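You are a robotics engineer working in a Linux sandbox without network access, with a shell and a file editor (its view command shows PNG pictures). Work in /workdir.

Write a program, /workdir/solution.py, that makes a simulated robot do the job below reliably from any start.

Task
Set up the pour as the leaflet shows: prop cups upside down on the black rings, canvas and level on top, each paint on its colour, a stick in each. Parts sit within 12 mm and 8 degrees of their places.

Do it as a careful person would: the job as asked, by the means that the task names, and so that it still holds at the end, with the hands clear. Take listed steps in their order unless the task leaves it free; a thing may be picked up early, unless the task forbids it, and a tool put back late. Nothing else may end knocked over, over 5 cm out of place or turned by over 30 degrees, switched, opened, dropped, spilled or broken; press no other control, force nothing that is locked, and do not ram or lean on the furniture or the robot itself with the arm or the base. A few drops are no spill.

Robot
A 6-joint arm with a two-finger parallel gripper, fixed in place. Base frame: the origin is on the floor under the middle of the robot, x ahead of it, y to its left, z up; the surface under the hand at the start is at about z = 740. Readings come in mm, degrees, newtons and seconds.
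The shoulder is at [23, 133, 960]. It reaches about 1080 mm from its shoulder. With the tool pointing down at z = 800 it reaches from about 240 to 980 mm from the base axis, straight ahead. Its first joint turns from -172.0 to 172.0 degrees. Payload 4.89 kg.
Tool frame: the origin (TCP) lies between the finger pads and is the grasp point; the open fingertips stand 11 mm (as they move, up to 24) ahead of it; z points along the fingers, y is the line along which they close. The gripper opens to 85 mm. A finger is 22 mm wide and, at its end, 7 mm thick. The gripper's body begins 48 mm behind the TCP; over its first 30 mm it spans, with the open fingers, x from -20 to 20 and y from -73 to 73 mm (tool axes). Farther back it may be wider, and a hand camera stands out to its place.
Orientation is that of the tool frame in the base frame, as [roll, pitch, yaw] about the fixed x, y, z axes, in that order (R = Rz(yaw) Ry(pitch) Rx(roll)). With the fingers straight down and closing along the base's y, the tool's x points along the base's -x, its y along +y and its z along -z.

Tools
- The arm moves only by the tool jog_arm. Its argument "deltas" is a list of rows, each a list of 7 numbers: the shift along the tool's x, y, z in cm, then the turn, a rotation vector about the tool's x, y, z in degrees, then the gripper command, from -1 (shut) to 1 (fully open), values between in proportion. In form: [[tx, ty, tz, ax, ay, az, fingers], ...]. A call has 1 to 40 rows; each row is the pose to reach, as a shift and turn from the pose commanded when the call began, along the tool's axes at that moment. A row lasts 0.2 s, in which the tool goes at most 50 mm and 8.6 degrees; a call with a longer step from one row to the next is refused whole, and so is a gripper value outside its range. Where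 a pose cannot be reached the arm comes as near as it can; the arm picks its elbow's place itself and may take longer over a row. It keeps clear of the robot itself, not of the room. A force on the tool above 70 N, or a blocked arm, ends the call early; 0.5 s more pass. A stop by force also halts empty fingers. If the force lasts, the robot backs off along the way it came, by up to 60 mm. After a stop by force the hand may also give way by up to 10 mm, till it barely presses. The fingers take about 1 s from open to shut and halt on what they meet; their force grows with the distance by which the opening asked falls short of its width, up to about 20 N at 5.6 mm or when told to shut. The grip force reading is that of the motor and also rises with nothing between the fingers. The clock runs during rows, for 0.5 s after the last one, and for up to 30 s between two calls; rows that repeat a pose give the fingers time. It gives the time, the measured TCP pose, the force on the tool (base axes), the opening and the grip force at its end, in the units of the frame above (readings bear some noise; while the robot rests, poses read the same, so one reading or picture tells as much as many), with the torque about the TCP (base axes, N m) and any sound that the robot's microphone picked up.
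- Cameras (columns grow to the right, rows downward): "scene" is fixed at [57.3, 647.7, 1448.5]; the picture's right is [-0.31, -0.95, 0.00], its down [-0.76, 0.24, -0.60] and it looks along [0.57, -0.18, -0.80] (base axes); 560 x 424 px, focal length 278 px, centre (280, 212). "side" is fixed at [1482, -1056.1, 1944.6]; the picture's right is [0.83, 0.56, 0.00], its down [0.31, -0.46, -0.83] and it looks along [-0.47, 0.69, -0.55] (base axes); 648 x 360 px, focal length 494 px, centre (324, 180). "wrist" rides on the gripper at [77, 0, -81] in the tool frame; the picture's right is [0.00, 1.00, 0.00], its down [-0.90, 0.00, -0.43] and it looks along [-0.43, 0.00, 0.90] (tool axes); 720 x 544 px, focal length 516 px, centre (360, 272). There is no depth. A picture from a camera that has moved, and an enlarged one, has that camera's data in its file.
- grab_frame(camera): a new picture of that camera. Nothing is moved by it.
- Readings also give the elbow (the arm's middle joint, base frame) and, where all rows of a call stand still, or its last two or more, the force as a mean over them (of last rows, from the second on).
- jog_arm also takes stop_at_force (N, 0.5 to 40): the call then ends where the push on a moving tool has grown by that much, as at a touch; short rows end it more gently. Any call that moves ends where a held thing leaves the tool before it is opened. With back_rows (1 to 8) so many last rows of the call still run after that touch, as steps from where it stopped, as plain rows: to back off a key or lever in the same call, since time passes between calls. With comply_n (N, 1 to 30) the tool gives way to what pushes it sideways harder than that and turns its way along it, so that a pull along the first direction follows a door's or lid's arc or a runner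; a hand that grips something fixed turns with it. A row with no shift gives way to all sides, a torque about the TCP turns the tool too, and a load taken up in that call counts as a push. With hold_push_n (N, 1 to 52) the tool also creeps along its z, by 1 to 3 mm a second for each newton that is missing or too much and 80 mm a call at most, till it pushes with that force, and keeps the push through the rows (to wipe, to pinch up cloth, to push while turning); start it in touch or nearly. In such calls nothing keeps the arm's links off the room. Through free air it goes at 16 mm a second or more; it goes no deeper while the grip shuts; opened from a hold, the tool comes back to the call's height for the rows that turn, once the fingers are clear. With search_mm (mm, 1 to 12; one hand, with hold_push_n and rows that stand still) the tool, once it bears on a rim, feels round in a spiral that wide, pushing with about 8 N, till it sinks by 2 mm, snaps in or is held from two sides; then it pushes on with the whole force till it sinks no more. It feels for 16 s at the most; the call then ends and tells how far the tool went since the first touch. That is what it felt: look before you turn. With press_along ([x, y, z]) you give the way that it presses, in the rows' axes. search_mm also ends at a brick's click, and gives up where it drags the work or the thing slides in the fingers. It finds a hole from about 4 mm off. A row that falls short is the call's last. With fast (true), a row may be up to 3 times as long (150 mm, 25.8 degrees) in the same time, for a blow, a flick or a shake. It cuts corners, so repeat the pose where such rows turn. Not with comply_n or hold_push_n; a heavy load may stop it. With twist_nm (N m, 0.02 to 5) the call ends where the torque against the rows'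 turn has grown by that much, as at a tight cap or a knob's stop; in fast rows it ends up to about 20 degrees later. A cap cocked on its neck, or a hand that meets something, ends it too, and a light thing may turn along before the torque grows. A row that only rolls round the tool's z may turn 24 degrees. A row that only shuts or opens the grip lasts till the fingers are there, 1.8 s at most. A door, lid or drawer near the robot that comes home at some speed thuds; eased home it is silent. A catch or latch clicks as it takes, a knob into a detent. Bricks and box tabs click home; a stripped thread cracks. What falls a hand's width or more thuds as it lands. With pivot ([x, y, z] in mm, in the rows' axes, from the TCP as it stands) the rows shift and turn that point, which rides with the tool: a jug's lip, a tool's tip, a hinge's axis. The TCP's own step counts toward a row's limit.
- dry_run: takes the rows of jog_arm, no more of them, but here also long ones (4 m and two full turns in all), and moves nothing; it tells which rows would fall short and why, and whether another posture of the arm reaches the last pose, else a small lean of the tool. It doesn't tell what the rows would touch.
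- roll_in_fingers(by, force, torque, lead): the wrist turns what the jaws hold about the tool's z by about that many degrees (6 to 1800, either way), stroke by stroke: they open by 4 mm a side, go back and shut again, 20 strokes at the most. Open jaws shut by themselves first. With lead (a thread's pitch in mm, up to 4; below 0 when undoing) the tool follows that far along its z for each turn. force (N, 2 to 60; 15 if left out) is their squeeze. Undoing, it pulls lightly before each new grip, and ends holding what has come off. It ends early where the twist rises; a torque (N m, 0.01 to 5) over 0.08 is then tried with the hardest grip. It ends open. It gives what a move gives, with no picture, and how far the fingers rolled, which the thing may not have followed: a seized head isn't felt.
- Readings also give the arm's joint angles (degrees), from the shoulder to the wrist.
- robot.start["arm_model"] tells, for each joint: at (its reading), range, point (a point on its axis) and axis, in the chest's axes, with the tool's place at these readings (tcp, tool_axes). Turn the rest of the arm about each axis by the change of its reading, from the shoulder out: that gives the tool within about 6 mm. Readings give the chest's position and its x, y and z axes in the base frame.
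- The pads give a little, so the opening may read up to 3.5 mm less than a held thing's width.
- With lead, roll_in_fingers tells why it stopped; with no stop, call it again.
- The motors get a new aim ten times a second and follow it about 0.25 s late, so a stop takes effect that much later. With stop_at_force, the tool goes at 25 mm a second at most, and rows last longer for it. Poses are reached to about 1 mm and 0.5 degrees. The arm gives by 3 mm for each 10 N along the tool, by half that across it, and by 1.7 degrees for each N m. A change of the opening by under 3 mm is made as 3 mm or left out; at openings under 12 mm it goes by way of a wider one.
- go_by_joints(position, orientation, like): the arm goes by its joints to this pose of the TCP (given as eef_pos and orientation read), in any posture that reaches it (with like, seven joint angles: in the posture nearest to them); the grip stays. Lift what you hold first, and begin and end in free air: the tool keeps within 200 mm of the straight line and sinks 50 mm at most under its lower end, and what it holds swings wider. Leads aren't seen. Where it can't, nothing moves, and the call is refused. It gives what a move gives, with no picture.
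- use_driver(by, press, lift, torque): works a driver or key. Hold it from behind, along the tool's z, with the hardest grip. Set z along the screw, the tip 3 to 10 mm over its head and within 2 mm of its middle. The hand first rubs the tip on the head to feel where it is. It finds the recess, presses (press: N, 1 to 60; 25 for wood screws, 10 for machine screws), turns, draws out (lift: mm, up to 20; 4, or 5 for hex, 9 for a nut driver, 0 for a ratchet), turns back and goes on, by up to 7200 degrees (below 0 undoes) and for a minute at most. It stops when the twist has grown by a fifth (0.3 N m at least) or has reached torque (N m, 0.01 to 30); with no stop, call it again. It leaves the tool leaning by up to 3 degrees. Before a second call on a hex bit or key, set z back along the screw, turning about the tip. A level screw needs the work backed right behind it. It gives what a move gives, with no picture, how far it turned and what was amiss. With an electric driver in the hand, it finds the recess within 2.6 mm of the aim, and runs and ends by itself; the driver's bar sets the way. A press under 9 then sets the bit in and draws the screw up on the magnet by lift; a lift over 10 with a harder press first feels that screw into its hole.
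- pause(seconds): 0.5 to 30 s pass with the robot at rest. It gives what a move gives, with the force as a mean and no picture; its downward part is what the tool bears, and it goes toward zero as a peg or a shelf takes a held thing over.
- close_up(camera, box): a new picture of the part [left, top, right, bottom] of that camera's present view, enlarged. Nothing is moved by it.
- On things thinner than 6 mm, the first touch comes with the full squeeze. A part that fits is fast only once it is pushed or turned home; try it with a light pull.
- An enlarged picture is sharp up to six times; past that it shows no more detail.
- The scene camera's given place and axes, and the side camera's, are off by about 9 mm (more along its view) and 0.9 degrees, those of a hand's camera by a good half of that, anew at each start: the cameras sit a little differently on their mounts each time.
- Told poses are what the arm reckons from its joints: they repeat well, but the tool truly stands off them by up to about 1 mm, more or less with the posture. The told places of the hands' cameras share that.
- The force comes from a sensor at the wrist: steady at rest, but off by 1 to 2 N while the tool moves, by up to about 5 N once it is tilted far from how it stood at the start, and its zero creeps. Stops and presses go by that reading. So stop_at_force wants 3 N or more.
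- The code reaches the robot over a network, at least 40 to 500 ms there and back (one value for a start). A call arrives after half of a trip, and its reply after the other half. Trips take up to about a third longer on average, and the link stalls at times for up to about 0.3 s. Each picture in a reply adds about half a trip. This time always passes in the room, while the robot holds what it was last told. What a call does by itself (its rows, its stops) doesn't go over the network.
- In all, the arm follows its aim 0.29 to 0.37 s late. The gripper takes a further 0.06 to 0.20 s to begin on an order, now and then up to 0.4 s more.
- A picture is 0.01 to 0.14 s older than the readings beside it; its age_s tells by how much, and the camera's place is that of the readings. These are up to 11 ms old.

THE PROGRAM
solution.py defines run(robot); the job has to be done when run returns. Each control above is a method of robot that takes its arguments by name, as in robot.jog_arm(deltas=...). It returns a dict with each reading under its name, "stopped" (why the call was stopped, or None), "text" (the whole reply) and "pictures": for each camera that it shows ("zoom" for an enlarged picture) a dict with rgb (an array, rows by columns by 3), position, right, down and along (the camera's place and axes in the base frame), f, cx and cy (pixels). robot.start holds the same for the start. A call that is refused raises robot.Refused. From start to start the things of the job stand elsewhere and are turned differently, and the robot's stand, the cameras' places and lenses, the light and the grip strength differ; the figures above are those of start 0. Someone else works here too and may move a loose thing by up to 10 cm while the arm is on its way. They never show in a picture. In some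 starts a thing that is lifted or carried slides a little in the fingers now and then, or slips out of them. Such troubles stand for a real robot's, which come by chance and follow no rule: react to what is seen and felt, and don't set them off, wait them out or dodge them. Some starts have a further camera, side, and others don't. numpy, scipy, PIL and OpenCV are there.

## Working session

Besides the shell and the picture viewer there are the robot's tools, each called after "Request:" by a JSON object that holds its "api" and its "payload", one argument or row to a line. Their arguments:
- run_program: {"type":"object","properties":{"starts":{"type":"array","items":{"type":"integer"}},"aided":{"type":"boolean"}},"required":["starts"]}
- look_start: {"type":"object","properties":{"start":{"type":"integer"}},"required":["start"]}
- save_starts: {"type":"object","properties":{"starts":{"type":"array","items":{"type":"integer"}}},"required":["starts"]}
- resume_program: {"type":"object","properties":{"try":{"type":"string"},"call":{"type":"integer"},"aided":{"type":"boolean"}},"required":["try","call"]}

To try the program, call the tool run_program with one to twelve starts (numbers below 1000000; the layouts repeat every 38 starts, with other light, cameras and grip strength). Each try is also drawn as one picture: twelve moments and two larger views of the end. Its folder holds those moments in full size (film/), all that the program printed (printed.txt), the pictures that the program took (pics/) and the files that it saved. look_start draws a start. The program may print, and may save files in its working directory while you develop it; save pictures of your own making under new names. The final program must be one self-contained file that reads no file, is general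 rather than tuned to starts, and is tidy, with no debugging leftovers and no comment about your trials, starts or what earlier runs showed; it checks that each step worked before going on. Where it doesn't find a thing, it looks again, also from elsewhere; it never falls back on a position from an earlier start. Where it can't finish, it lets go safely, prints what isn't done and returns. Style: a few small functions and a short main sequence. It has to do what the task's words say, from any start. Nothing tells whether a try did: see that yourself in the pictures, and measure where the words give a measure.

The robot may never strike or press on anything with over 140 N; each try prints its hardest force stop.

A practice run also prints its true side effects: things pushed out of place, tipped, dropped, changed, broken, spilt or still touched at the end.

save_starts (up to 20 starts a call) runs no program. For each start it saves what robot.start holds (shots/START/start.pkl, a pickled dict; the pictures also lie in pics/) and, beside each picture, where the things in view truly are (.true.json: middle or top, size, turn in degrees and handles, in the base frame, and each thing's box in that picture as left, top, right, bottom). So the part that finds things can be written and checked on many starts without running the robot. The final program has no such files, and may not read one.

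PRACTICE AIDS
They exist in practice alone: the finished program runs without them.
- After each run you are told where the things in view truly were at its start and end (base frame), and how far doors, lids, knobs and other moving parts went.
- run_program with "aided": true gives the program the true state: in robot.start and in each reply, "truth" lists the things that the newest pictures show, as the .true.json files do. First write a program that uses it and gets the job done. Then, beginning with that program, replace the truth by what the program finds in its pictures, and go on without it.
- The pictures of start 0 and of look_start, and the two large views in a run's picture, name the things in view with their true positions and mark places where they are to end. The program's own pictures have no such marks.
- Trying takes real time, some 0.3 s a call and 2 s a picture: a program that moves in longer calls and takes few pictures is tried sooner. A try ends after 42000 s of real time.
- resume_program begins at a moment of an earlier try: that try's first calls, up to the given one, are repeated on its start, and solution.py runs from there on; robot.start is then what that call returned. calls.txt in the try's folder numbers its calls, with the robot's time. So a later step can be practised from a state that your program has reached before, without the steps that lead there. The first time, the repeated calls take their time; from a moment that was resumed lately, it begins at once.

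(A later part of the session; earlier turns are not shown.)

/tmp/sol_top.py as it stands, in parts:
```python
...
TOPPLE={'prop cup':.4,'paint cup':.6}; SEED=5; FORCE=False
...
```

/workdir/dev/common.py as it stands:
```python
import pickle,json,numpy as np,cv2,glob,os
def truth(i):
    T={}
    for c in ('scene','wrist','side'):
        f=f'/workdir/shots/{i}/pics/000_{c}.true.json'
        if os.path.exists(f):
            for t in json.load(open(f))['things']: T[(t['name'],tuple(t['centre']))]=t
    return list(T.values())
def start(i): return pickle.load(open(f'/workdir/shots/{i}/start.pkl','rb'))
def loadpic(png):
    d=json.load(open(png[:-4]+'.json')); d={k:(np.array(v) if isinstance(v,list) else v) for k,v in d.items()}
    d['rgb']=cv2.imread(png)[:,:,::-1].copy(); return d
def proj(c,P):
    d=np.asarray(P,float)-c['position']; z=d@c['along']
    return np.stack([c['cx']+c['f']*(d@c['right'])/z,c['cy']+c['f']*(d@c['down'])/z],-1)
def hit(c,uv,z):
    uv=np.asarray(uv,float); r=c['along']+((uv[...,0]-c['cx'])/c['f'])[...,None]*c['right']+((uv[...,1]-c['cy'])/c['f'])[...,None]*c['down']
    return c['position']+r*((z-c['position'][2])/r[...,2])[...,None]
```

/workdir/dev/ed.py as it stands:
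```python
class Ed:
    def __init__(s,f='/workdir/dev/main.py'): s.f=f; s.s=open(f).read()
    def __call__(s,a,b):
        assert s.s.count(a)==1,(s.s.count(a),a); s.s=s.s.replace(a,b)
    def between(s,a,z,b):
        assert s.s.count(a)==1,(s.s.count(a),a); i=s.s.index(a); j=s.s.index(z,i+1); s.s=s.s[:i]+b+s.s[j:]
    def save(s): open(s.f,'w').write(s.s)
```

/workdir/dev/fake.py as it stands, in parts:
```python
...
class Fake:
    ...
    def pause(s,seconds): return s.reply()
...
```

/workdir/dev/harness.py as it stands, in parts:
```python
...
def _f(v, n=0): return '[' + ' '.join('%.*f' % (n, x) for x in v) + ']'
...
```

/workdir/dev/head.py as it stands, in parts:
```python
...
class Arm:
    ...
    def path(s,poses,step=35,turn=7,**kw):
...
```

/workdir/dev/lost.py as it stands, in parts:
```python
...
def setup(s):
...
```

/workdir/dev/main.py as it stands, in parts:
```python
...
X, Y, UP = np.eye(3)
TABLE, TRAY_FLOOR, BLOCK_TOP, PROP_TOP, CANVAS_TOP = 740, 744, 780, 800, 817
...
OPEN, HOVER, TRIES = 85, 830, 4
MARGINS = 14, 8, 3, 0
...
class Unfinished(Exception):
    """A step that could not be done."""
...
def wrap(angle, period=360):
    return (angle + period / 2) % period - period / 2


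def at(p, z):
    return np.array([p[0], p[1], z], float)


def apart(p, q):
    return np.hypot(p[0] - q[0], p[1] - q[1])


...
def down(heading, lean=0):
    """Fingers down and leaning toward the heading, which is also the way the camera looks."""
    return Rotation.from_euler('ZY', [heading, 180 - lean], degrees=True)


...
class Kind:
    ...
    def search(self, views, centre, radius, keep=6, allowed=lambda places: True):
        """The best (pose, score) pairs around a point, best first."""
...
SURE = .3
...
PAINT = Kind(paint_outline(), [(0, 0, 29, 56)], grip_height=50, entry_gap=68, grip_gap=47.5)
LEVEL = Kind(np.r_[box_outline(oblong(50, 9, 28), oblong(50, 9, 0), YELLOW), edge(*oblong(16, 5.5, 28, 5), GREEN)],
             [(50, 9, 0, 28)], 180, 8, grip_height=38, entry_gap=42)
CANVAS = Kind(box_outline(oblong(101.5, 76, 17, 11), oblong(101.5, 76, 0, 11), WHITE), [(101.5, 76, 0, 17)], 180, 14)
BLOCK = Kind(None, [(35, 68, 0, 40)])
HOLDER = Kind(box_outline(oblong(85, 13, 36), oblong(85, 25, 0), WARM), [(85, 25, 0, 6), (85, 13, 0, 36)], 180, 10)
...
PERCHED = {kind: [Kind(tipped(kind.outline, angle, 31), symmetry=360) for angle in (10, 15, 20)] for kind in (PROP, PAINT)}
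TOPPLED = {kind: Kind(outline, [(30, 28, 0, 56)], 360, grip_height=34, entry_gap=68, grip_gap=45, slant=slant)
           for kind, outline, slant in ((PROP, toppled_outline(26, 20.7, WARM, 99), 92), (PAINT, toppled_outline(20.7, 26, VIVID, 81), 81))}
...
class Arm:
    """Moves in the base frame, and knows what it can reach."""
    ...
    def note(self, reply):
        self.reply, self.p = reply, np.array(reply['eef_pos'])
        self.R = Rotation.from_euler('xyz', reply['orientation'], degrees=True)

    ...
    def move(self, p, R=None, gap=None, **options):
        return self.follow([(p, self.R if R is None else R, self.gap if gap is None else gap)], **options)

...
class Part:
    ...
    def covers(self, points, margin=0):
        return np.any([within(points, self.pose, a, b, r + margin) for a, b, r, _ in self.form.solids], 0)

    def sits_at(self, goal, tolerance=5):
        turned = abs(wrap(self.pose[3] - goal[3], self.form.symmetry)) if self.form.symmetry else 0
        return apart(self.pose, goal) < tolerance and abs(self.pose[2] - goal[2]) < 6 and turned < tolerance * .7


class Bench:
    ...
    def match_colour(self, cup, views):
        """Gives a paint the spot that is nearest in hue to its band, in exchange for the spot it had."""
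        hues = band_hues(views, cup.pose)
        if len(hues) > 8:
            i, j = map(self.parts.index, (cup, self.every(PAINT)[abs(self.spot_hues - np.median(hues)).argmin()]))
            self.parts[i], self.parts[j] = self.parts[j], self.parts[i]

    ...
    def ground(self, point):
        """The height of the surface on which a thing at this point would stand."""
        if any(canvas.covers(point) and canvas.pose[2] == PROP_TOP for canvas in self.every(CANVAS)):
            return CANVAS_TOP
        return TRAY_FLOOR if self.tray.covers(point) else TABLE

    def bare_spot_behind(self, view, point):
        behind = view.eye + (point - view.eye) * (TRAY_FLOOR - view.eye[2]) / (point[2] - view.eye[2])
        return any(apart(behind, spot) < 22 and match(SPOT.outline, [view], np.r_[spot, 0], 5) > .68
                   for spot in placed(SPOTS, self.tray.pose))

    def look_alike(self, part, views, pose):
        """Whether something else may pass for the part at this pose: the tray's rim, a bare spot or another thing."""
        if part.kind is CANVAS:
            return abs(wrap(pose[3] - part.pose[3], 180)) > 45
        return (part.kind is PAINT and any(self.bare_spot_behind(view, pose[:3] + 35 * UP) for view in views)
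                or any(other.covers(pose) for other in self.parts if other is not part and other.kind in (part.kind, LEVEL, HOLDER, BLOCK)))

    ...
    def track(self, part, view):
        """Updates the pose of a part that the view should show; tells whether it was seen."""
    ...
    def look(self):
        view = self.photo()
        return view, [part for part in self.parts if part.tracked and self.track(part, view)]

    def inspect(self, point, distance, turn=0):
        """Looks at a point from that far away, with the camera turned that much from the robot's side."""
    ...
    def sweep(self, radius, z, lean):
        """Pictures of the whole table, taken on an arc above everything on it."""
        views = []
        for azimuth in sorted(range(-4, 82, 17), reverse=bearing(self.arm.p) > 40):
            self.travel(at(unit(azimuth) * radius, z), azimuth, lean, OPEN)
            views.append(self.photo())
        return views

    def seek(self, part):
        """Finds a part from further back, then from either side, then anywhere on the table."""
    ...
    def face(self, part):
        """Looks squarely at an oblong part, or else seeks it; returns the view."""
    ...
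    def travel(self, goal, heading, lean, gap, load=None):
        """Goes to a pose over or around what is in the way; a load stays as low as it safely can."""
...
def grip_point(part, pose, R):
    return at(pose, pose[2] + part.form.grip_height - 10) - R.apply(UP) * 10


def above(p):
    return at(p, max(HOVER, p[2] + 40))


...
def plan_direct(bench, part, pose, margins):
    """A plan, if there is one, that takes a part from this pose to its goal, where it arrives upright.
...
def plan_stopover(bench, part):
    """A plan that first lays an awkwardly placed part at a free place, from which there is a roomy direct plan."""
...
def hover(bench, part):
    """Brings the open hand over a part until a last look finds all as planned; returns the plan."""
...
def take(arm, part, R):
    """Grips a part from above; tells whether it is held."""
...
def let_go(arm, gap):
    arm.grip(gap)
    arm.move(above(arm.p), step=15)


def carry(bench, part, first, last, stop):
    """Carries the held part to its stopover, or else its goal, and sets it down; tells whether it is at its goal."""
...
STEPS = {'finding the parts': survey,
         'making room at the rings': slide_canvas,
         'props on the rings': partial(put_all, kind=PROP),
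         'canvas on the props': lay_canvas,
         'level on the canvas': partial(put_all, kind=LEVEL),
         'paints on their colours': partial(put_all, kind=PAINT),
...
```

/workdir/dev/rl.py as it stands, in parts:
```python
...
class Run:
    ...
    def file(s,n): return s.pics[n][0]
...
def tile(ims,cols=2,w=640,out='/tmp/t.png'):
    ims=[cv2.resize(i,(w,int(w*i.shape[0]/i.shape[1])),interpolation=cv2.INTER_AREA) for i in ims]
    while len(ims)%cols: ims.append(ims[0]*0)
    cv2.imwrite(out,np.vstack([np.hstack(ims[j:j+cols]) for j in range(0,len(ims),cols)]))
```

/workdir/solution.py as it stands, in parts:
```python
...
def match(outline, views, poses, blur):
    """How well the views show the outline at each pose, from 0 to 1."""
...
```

```bash
cd /workdir/dev && python3 - <<'E'
from ed import Ed
rep=Ed()
rep.between('    def look_alike(','    def track(','''    def look_alike(self, part, views, pose):
        """Whether something else may pass for the part at this pose: the tray's rim, a bare spot or another thing."""
        if part.kind is CANVAS:
            return abs(wrap(pose[3] - part.pose[3], 180)) > 45
        others = [other for other in self.parts if other is not part and other.kind in (part.kind, LEVEL, HOLDER, BLOCK)]
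        return (part.kind is PAINT and any(self.bare_spot_behind(view, pose[:3] + 35 * UP) for view in views)
                or any(other.covers(pose, 15 if part.kind in TOPPLED else 0) for other in others))

    def sight(self, part, forms, views, centre, radius, least):
        """Adopts the best match for a part in these forms, if it beats the least score; returns its score, or 0."""
        found = [(score, form, pose) for form in forms for pose, score in form.search(views, centre, radius, 12)]
        for score, form, pose in sorted(found, key=lambda triple: -triple[0]):
            if score > least and not self.look_alike(part, views, pose):
                part.pose = np.r_[at(pose, self.ground(pose) if part.kind.grip_height else pose[2]), pose[3]]
                part.toppled = form.slant > 0
                return score
        return 0

    def relocate(self, part, views, centre, radius, seen=0):
        """Searches for a part, a cup that does not plainly stand also toppled or tilted; tells whether it is seen."""
        seen = self.sight(part, [part.kind], views, centre, radius, max(SURE + .05, seen + .1)) or seen
        if part.kind not in TOPPLED or seen > PLAIN:
            return seen > 0
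        if seen:
            self.sight(part, [TOPPLED[part.kind]], views, centre, radius, seen + .1)
            return True
        forms = [TOPPLED[part.kind], *PERCHED[part.kind]]
        return self.sight(part, forms, views, centre, radius, PLAIN if len(views) == 1 else SURE) > 0

''')
rep('SURE = .3\n','SURE, PLAIN = .3, .45\n')
rep.between('    def seek(','    def face(','''    def seek(self, part):
        """Finds a part from further back, from either side, in these views together, or anywhere on the table."""
        views = []
        for distance, turn in ((330, 0), (400, 60), (400, -60)):
            view, seen = self.inspect(part.pose, distance, turn)
            views.append(view)
            if part in seen or self.relocate(part, [view], part.pose, 300):
                return
        if not (self.relocate(part, views, part.pose, 300) or self.relocate(part, self.sweep(560, 1150, 10), at(part.pose, TABLE), 800)):
            raise Unfinished(f'the {part.name} cannot be found')

''')
rep.between('def hover(','def take(','''def hover(bench, part):
    """Brings the open hand over a part until a last look finds all as planned; returns the plan.

    A cup that is tilted toward the camera shows poorly from close by; it is enough to find it there twice from afar.
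    """
    confirmed = False
    for _ in range(2 * TRIES):
        form, goal, expected = part.form, bench.goal(part), {other: other.pose.copy() for other in bench.parts}
        margins = MARGINS[:2] if part.toppled else MARGINS
        (heading, lean), last, stop = plan_direct(bench, part, part.pose, margins) or plan_stopover(bench, part)
        p = above(grip_point(part, part.pose, down(heading, lean)))
        bench.travel(p, heading, lean / 2 if part.toppled and stop is None else lean, max(form.entry_gap, 60))
        bench.arm.move(p)
        view, seen = bench.look()
        if part not in seen and not confirmed:
            bench.seek(part)
            confirmed = part.sits_at(expected[part], 10)
            continue
        if part.form is PAINT and part in seen:
            bench.match_colour(part, [view])
        if part.form is form and apart(goal, bench.goal(part)) < 5 and all(other.sits_at(expected[other]) for other in seen):
            return (heading + (wrap(part.pose[3] - expected[part][3], 180) if form.symmetry else 0), lean), last, stop
    raise Unfinished(f'the {part.name} cannot be approached')


''')
rep('''        arrived = take(bench.arm, part, down(*first)) and carry(bench, part, first, last, stop)
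        let_go(bench.arm, part.kind.entry_gap)
''','''        arrived = take(bench.arm, part, down(*first)) and carry(bench, part, first, last, stop)
        let_go(bench.arm, part.kind.entry_gap)
        if not arrived:
            bench.seek(part)
''')
rep.save()
E
cat > /tmp/j.py <<'E'
import sys; sys.path.insert(0,'/workdir/dev')
from lost import *
s=int(sys.argv[1]); b,c,true,V=setup(s); p0=c.pose.copy()
for n,v in V.items():
    c.pose,c.toppled=p0.copy(),False
    ok=b.track(c,v) or v.eye[2]>1000 and b.relocate(c,[v],c.pose,300)
    print(s,n,'found' if ok else '-',(c.pose,c.toppled,'err %.0f'%apart(c.pose,true)) if ok else '',flush=True)
for ns in ((('261','270','279'),) if s==192 else (('084','090','105'),('084','090','111'),('090','096','111'))):
    c.pose,c.toppled=p0.copy(),False; views=[V[n] for n in ns]
    print(s,ns,b.sight(c,[TOPPLED[c.kind],*PERCHED[c.kind]],views,p0,300,.1),c.pose,c.toppled,'err %.0f'%apart(c.pose,true),flush=True)
E
export OMP_NUM_THREADS=1; python /tmp/j.py 192 > /tmp/a.txt & python /tmp/j.py 195 > /tmp/b.txt; wait; cat /tmp/a.txt /tmp/b.txt
```

```text
192 261 found (array([672.2, 217.9, 740. , 281.4]), True, 'err 6')
192 264 - 
192 268 - 
192 270 - 
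192 273 - 
192 277 - 
192 279 found (array([671.3, 218.4, 740. , 282.6]), True, 'err 7')
192 282 - 
192 ('261', '270', '279') 0.6135493568752123 [671.4 217.9 740.  280.8] True err 7
195 084 - 
195 088 - 
195 090 - 
195 094 - 
195 096 - 
195 100 - 
195 102 - 
195 105 found (array([377.7, 627.4, 744. , 215. ]), False, 'err 1')
195 108 - 
195 111 - 
195 ('084', '090', '105') 0.41247799085534137 [378.3 627.1 744.  216.9] False err 1
195 ('084', '090', '111') 0.3091901560298732 [594.9 551.1 740.  167.4] True err 231
195 ('090', '096', '111') 0.3278996667196584 [595.2 551.3 740.  166.5] True err 231
```

```bash
cd /workdir/dev && sed -i 's/other.covers(pose, 15 if part.kind in TOPPLED else 0)/other.covers(pose, 20 if part.kind in TOPPLED else 0)/' main.py && cat > drop.py <<'E'


# ---- drop injection: lets go of cups in mid-carry, mostly near the tray's lip
_carry, _follow, _g = carry, Arm.follow, None
def carry(bench, part, first, last, stop):
    global _g
    arm = bench.arm
    if _g is None: _g = np.random.default_rng(int(abs(arm.robot.start['eef_pos'][0]) * 10) + SEED)
    if not hasattr(part, 'done') and _g.random() < DROP.get(part.name, 0): arm.drop = bench, part
    part.done = True
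    return _carry(bench, part, first, last, stop)
def _follow2(arm, poses, *a, **k):
    bench, part = arm.__dict__.pop('drop', (None, None))
    if part is None: return _follow(arm, poses, *a, **k)
    on = [i for i, q in enumerate(poses) if bench.tray.covers(q[0])]; gap = arm.gap
    i = on[0] + int(_g.integers(-3, 2)) if on and _g.random() < .75 else int(_g.integers(2, len(poses)))
    i = min(max(i, 2), len(poses) - 1); end = len(poses) if _g.random() < .5 else i + 4
    print('  TOPPLE', part.name, _f(poses[i][0]), 'to end' if end == len(poses) else '', file=_L)
    _follow(arm, poses[:i] + [(p, R, 66) for p, R, _ in poses[i:end]], *a, **k)
    _follow(arm, [(arm.p + 45 * UP, arm.R, 66), (arm.p + 50 * UP, arm.R, gap)])
    arm.note(arm.robot.pause(seconds=1)); part.dropped = True
    return False
Arm.follow = _follow2
_put = put
def put(bench, part):
    try: _put(bench, part)
    except Unfinished as e: print('  RESULT', e, file=_L); raise
    if part.__dict__.pop('dropped', 0): print('  RESULT ok', file=_L)
_ps = plan_stopover
def plan_stopover(bench, part):
    o = _ps(bench, part); print('  PLAN stop', _f(part.pose), 'STOP', _f(o[0]), _f(o[1]), _f(o[2]), file=_L); return o
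del STEPS['a stick in each paint'], STEPS['last look']
E
cat > bdrop.sh <<'E'
cd /workdir; (cat dev/main.py dev/harness.py; echo "DROP={'prop cup':.8,'paint cup':.8,'level':${2:-0}}; SEED=$1"; cat dev/drop.py) > solution.py; python -c "import solution" && rm -f log.txt; echo built
E
bash bdrop.sh 1
```

```text
built
```

Request:
{"api": "run_program", "payload": {
  "starts": [192,195,179,184],
  "aided": true
}}

```text
start 192: the program ran to its end; ended at 1052 s after 432 calls; force stops 0; side effects: none; picture: runs/050_start192/film.png
truly, at the start (base frame, mm): marked pouring tray middle [464.0, 410.0, 746.0], turned -45.0 degrees; empty prop cup middle [476.0, 652.0, 768.0], turned -39.0 degrees; empty prop cup middle [268.0, 715.0, 768.0], turned -43.0 degrees; empty prop cup middle [432.0, 753.0, 768.0], turned -33.0 degrees; empty prop cup middle [338.0, 660.0, 768.0], turned -61.0 degrees; oblong blank canvas middle [209.0, 566.0, 788.0], turned -62.0 degrees; pocket level middle [627.0, 519.0, 754.0], turned -79.0 degrees; pink banded cup middle [714.0, 155.0, 768.0], turned 111.0 degrees; short stir stick middle [799.0, 284.0, 803.0], turned -46.0 degrees; blue banded cup middle [579.0, 114.0, 768.0], turned -109.0 degrees; short stir stick middle [827.0, 255.0, 803.0], turned -46.0 degrees; purple banded cup middle [764.0, 391.0, 768.0], turned -52.0 degrees; teal banded cup middle [926.0, 358.0, 768.0], turned 16.0 degrees; stick holder middle [840.0, 242.0, 758.0], turned -46.0 degrees
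truly, at the end (base frame, mm): marked pouring tray middle [464.0, 410.0, 746.0], turned -45.0 degrees; empty prop cup middle [424.0, 371.0, 772.0], turned -47.0 degrees; empty prop cup middle [385.0, 569.0, 772.0], turned -93.0 degrees; empty prop cup middle [504.0, 453.0, 772.0], turned 27.0 degrees; empty prop cup middle [303.0, 487.0, 772.0], turned 12.0 degrees; oblong blank canvas middle [406.0, 469.0, 809.0], turned -44.0 degrees; pocket level middle [402.0, 470.0, 831.0], turned -45.0 degrees; pink banded cup middle [560.0, 387.0, 772.0], turned 153.0 degrees; blue banded cup middle [616.0, 330.0, 772.0], turned -36.0 degrees; purple banded cup middle [488.0, 313.0, 772.0], turned -39.0 degrees; short stir stick middle [853.0, 229.0, 803.0], turned 134.0 degrees; teal banded cup middle [545.0, 256.0, 772.0], turned -22.0 degrees
The pour is set up.

start 195: the program ran to its end; ended at 1291 s after 504 calls; force stops 0; side effects: none; picture: runs/050_start195/film.png
truly, at the start (base frame, mm): marked pouring tray middle [430.0, 435.0, 746.0], turned -45.0 degrees; empty prop cup middle [439.0, 716.0, 768.0], turned -77.0 degrees; empty prop cup middle [270.0, 734.0, 768.0], turned -79.0 degrees; empty prop cup middle [359.0, 765.0, 768.0], turned -53.0 degrees; empty prop cup middle [386.0, 864.0, 768.0], turned -21.0 degrees; oblong blank canvas middle [189.0, 594.0, 788.0], turned -42.0 degrees; pocket level middle [617.0, 529.0, 754.0], turned 72.0 degrees; pink banded cup middle [670.0, 97.0, 768.0], turned 122.0 degrees; short stir stick middle [745.0, 261.0, 803.0], turned -39.0 degrees; blue banded cup middle [591.0, 160.0, 768.0], turned 164.0 degrees; short stir stick middle [776.0, 236.0, 803.0], turned -39.0 degrees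; purple banded cup middle [698.0, 189.0, 768.0], turned -120.0 degrees; short stir stick middle [804.0, 213.0, 803.0], turned 141.0 degrees; teal banded cup middle [775.0, 57.0, 768.0], turned 148.0 degrees; short stir stick middle [835.0, 187.0, 803.0], turned 141.0 degrees
truly, at the end (base frame, mm): marked pouring tray middle [430.0, 435.0, 746.0], turned -45.0 degrees; empty prop cup middle [353.0, 593.0, 772.0], turned -77.0 degrees; empty prop cup middle [275.0, 513.0, 772.0], turned -167.0 degrees; empty prop cup middle [389.0, 396.0, 772.0], turned -1.0 degrees; empty prop cup middle [471.0, 476.0, 772.0], turned -25.0 degrees; oblong blank canvas middle [371.0, 496.0, 809.0], turned -45.0 degrees; pocket level middle [370.0, 496.0, 831.0], turned 135.0 degrees; pink banded cup middle [528.0, 412.0, 772.0], turned 114.0 degrees; short stir stick middle [745.0, 261.0, 803.0], turned -39.0 degrees; blue banded cup middle [585.0, 354.0, 772.0], turned 134.0 degrees; short stir stick middle [776.0, 236.0, 803.0], turned -39.0 degrees; purple banded cup middle [453.0, 337.0, 772.0], turned -89.0 degrees; short stir stick middle [804.0, 213.0, 803.0], turned 141.0 degrees; teal banded cup middle [510.0, 281.0, 772.0], turned -142.0 degrees; short stir stick middle [835.0, 187.0, 803.0], turned 141.0 degrees
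The pour is set up.

start 179: the program ran to its end; ended at 458 s after 142 calls; force stops 0; side effects: none; picture: runs/050_start179/film.png
truly, at the start (base frame, mm): marked pouring tray middle [552.0, 418.0, 746.0], turned -40.0 degrees; empty prop cup middle [409.0, 653.0, 768.0], turned -56.0 degrees; empty prop cup middle [338.0, 742.0, 768.0], turned -42.0 degrees; empty prop cup middle [479.0, 747.0, 768.0], turned -72.0 degrees; empty prop cup middle [583.0, 802.0, 768.0], turned -39.0 degrees; oblong blank canvas middle [279.0, 579.0, 788.0], turned -58.0 degrees; pocket level middle [575.0, 696.0, 754.0], turned -42.0 degrees; pink banded cup middle [740.0, 62.0, 768.0], turned 164.0 degrees; short stir stick middle [911.0, 306.0, 803.0], turned -70.0 degrees; blue banded cup middle [677.0, 160.0, 768.0], turned -59.0 degrees; short stir stick middle [924.0, 268.0, 803.0], turned -70.0 degrees; purple banded cup middle [855.0, 32.0, 768.0], turned 7.0 degrees; short stir stick middle [937.0, 234.0, 803.0], turned 110.0 degrees; teal banded cup middle [783.0, 234.0, 768.0], turned -69.0 degrees; short stir stick middle [950.0, 196.0, 803.0], turned 110.0 degrees; canvas rest block middle [279.0, 579.0, 760.0], turned -58.0 degrees
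truly, at the end (base frame, mm): marked pouring tray middle [554.0, 415.0, 746.0], turned -40.0 degrees; empty prop cup middle [389.0, 480.0, 772.0], turned -24.0 degrees; empty prop cup middle [470.0, 574.0, 772.0], turned -147.0 degrees; empty prop cup middle [479.0, 747.0, 768.0], turned -72.0 degrees; empty prop cup middle [583.0, 802.0, 768.0], turned -39.0 degrees; oblong blank canvas middle [267.0, 597.0, 788.0], turned -58.0 degrees; pocket level middle [575.0, 696.0, 754.0], turned -42.0 degrees; pink banded cup middle [740.0, 62.0, 768.0], turned 164.0 degrees; short stir stick middle [911.0, 306.0, 803.0], turned -70.0 degrees; blue banded cup middle [677.0, 160.0, 768.0], turned -59.0 degrees; short stir stick middle [924.0, 268.0, 803.0], turned -70.0 degrees; purple banded cup middle [855.0, 32.0, 768.0], turned 7.0 degrees; short stir stick middle [937.0, 234.0, 803.0], turned 110.0 degrees; teal banded cup middle [783.0, 234.0, 768.0], turned -69.0 degrees; short stir stick middle [950.0, 196.0, 803.0], turned 110.0 degrees
Stopped because the prop cup cannot be found. Not done: props on the rings; canvas on the props; level on the canvas; paints on their colours.

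start 184: the program ran to its end; ended at 896 s after 412 calls; force stops 0; side effects: none; picture: runs/050_start184/film.png
truly, at the start (base frame, mm): marked pouring tray middle [399.0, 459.0, 746.0], turned -45.0 degrees; empty prop cup middle [264.0, 755.0, 768.0], turned -51.0 degrees; empty prop cup middle [159.0, 808.0, 768.0], turned -44.0 degrees; empty prop cup middle [399.0, 744.0, 768.0], turned -22.0 degrees; empty prop cup middle [349.0, 846.0, 768.0], turned -55.0 degrees; oblong blank canvas middle [120.0, 658.0, 788.0], turned -52.0 degrees; pocket level middle [539.0, 627.0, 754.0], turned -165.0 degrees; pink banded cup middle [835.0, 271.0, 768.0], turned 170.0 degrees; short stir stick middle [665.0, 234.0, 803.0], turned -48.0 degrees; blue banded cup middle [606.0, 294.0, 768.0], turned -124.0 degrees; short stir stick middle [692.0, 204.0, 803.0], turned -48.0 degrees; purple banded cup middle [668.0, 517.0, 768.0], turned -76.0 degrees; short stir stick middle [716.0, 177.0, 803.0], turned 132.0 degrees; teal banded cup middle [787.0, 392.0, 768.0], turned -93.0 degrees; short stir stick middle [743.0, 147.0, 803.0], turned 132.0 degrees; stick holder middle [704.0, 191.0, 758.0], turned -48.0 degrees
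truly, at the end (base frame, mm): marked pouring tray middle [399.0, 458.0, 746.0], turned -45.0 degrees; empty prop cup middle [241.0, 539.0, 772.0], turned -57.0 degrees; empty prop cup middle [320.0, 618.0, 772.0], turned -33.0 degrees; empty prop cup middle [356.0, 421.0, 772.0], turned -32.0 degrees; empty prop cup middle [439.0, 500.0, 772.0], turned -118.0 degrees; oblong blank canvas middle [343.0, 518.0, 809.0], turned -45.0 degrees; pocket level middle [338.0, 520.0, 831.0], turned -45.0 degrees; pink banded cup middle [495.0, 436.0, 772.0], turned -168.0 degrees; short stir stick middle [665.0, 234.0, 803.0], turned -48.0 degrees; blue banded cup middle [550.0, 379.0, 772.0], turned -89.0 degrees; short stir stick middle [692.0, 204.0, 803.0], turned -48.0 degrees; purple banded cup middle [421.0, 362.0, 772.0], turned -82.0 degrees; teal banded cup middle [478.0, 306.0, 772.0], turned -132.0 degrees; short stir stick middle [743.0, 147.0, 803.0], turned 132.0 degrees; stick holder middle [704.0, 191.0, 758.0], turned -48.0 degrees
The pour is set up.
```

```bash
cd /workdir; cp dev/main_v049.py solution.py; cat > dev/drops.py <<'E'
import sys,re,glob
for d in sorted(glob.glob('/workdir/runs/%s*'%sys.argv[1])):
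    on=False; n=0; res=[]
    for l in open(d+'/log.txt').read().split('\n'):
        m=re.match(r'(\d+) ',l)
        if m: n=int(m.group(1))
        if l.startswith('  TOPPLE') and not on: on=True; n0=n; s=''; name=l.split()[1]
        elif on:
            if 'RESULT' in l: res.append('%s%d:%s%s'%(name[:2],n0,s,'' if 'ok' in l else ' FAIL '+l[9:])); on=False
            elif 'PLAN stop' in l: s+='S'
            elif 'PIC' in l: s+='w' if 'sweep' in l else 's' if 'seek' in l else 'h' if 'hover' in l else 'o'
            elif 'saw' in l and 'TOPPLED' in l and 'T' not in s: s+='T'
            elif 'take/grip' in l and 'jog25' in l: s+='G'
            elif 'STOP' in l and 'take/move' in l: s+='!'
            if 'crack' in l: s+='(crack)'
    print(d.split('start')[1],' '.join(res))
E
python dev/drops.py 050
```

```text
179 pr38:sohGh pr79:sssToShShhhGhssswwwwww FAIL the prop cup cannot be found
184 pr38:sohGh pr79:sohGsohshGh pr143:sohGh pr184:sTohGh pa314:sohGh pa376:ssTohGh
192 pr38:sohGh pr79:sTohGh pr141:sTohGsohGh pa250:ssohGh pa293:sohGhhGh pa353:ssTsohGh pa398:sTohGh
195 pr38:sohGsohssshGhsh pr171:ssohGh pr214:sohGhhGh pa322:sohGh pa363:sssoTShGsohGh pa429:sohGh pa470:sohGh
```

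```bash
cd /workdir; awk '/^79 /,0' runs/050_start179/log.txt | grep -E "PIC|saw prop|PLAN|STOP|HEARD|grip.*jog25|jog25.*grip|carry" | grep -v truth | cut -c1-140 | sed 's#put/put/##' | head -48; cd dev; python - <<'E'
from rl import *
r=Run('050_start179')
ns=[n for n in r.pics if n>80]; print(ns)
tile([cv2.imread(r.file(n)) for n in ns[:12]],4,340)
E
```

```text
80 t219 jog15 carry/carry/travel/_follow2 [450 582 809] [180 0 -128] F [-1.9 0.8 5.9] g66.4/2.9  
81 t221 jog4 carry/carry/travel/_follow2 [450 582 856] [-180 0 -128] F [0.0 -0.4 -0.5] g44.8/0.1  
82 t223 pau0 carry/carry/travel/_follow2 [450 582 856] [-180 0 -128] F [-0.6 -0.1 -0.7] g44.8/0.0  
88 PIC seek/inspect/look
    saw prop cup [478.3 746.9 740.0 0.0] d0.2 s0.59 
90 PIC seek/inspect/look
    saw prop cup [389.2 479.8 744.0 320.2] d3.2 s0.42 
    saw prop cup [478.1 747.0 740.0 0.0] d0.2 s0.53 
92 PIC seek/inspect/look
    saw prop cup [388.9 480.2 744.0 320.2] d0.5 s0.36 
    saw prop cup TOPPLED [438.9 618.7 740.0 145.6] d37.8 s0.41 JUMP
    saw prop cup [478.1 747.0 740.0 0.0] d0.0 s0.50 
94 PIC overlook/inspect/look
    saw prop cup TOPPLED [432.3 616.0 740.0 154.3] d7.1 s0.41 
    saw prop cup [477.9 746.9 740.0 0.0] d0.2 s0.50 
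    saw prop cup [582.3 801.7 740.0 0.0] d0.3 s0.54 
  PLAN stop [432 616 740 154] STOP [334 0] [420 0] [409 699 740 240]
97 PIC hover/look
    saw prop cup TOPPLED [438.3 613.2 740.0 148.6] d6.6 s0.39 
  PLAN stop [438 613 740 149] STOP [329 0] [420 0] [409 699 740 240]
100 PIC hover/look
    saw prop cup TOPPLED [438.7 613.2 740.0 143.5] d0.4 s0.44 
103 PIC hover/look
    saw prop cup TOPPLED [438.1 609.5 740.0 131.2] d3.8 s0.36 
106 PIC hover/look
    saw prop cup TOPPLED [437.6 609.5 740.0 131.6] d0.5 s0.37 
109 t324 jog25 take/grip [434 615 775] [179 40 121] F [0.7 1.0 0.6] g45.6/0.8 STOP:stopped in row 25: the held thing left the tool; 
113 t335 jog30 carry/carry/travel/_follow2 [470 571 806] [180 -52 -153] F [-0.5 0.0 0.0] g45.1/0.7  
114 t336 jog3 carry/carry/move/_follow2 [470 571 789] [-180 -52 -153] F [-0.4 -0.1 0.4] g45.1/0.5  
115 t340 jog12 carry/carry/move/_follow2 [470 571 774] [-180 -52 -153] F [-0.4 0.1 0.9] g45.1/1.0  
122 PIC hover/look
124 PIC hover/seek/inspect/look
    saw prop cup [478.8 747.2 740.0 0.0] d1.0 s0.59 
126 PIC hover/seek/inspect/look
    saw prop cup [388.9 479.3 744.0 320.2] d0.8 s0.44 
    saw prop cup [478.1 747.1 740.0 0.0] d0.8 s0.54 
128 PIC hover/seek/inspect/look
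    saw prop cup [388.4 479.3 744.0 320.2] d0.5 s0.36 
    saw prop cup [478.1 746.8 740.0 0.0] d0.3 s0.49 
    saw prop cup [582.4 801.8 740.0 0.0] d0.1 s0.53 
130 PIC hover/seek/sweep
132 PIC hover/seek/sweep
134 PIC hover/seek/sweep
136 PIC hover/seek/sweep
138 PIC hover/seek/sweep
140 PIC hover/seek/sweep
[88, 90, 92, 94, 97, 100, 103, 106, 122, 124, 126, 128, 130, 132, 134, 136, 138, 140]
```

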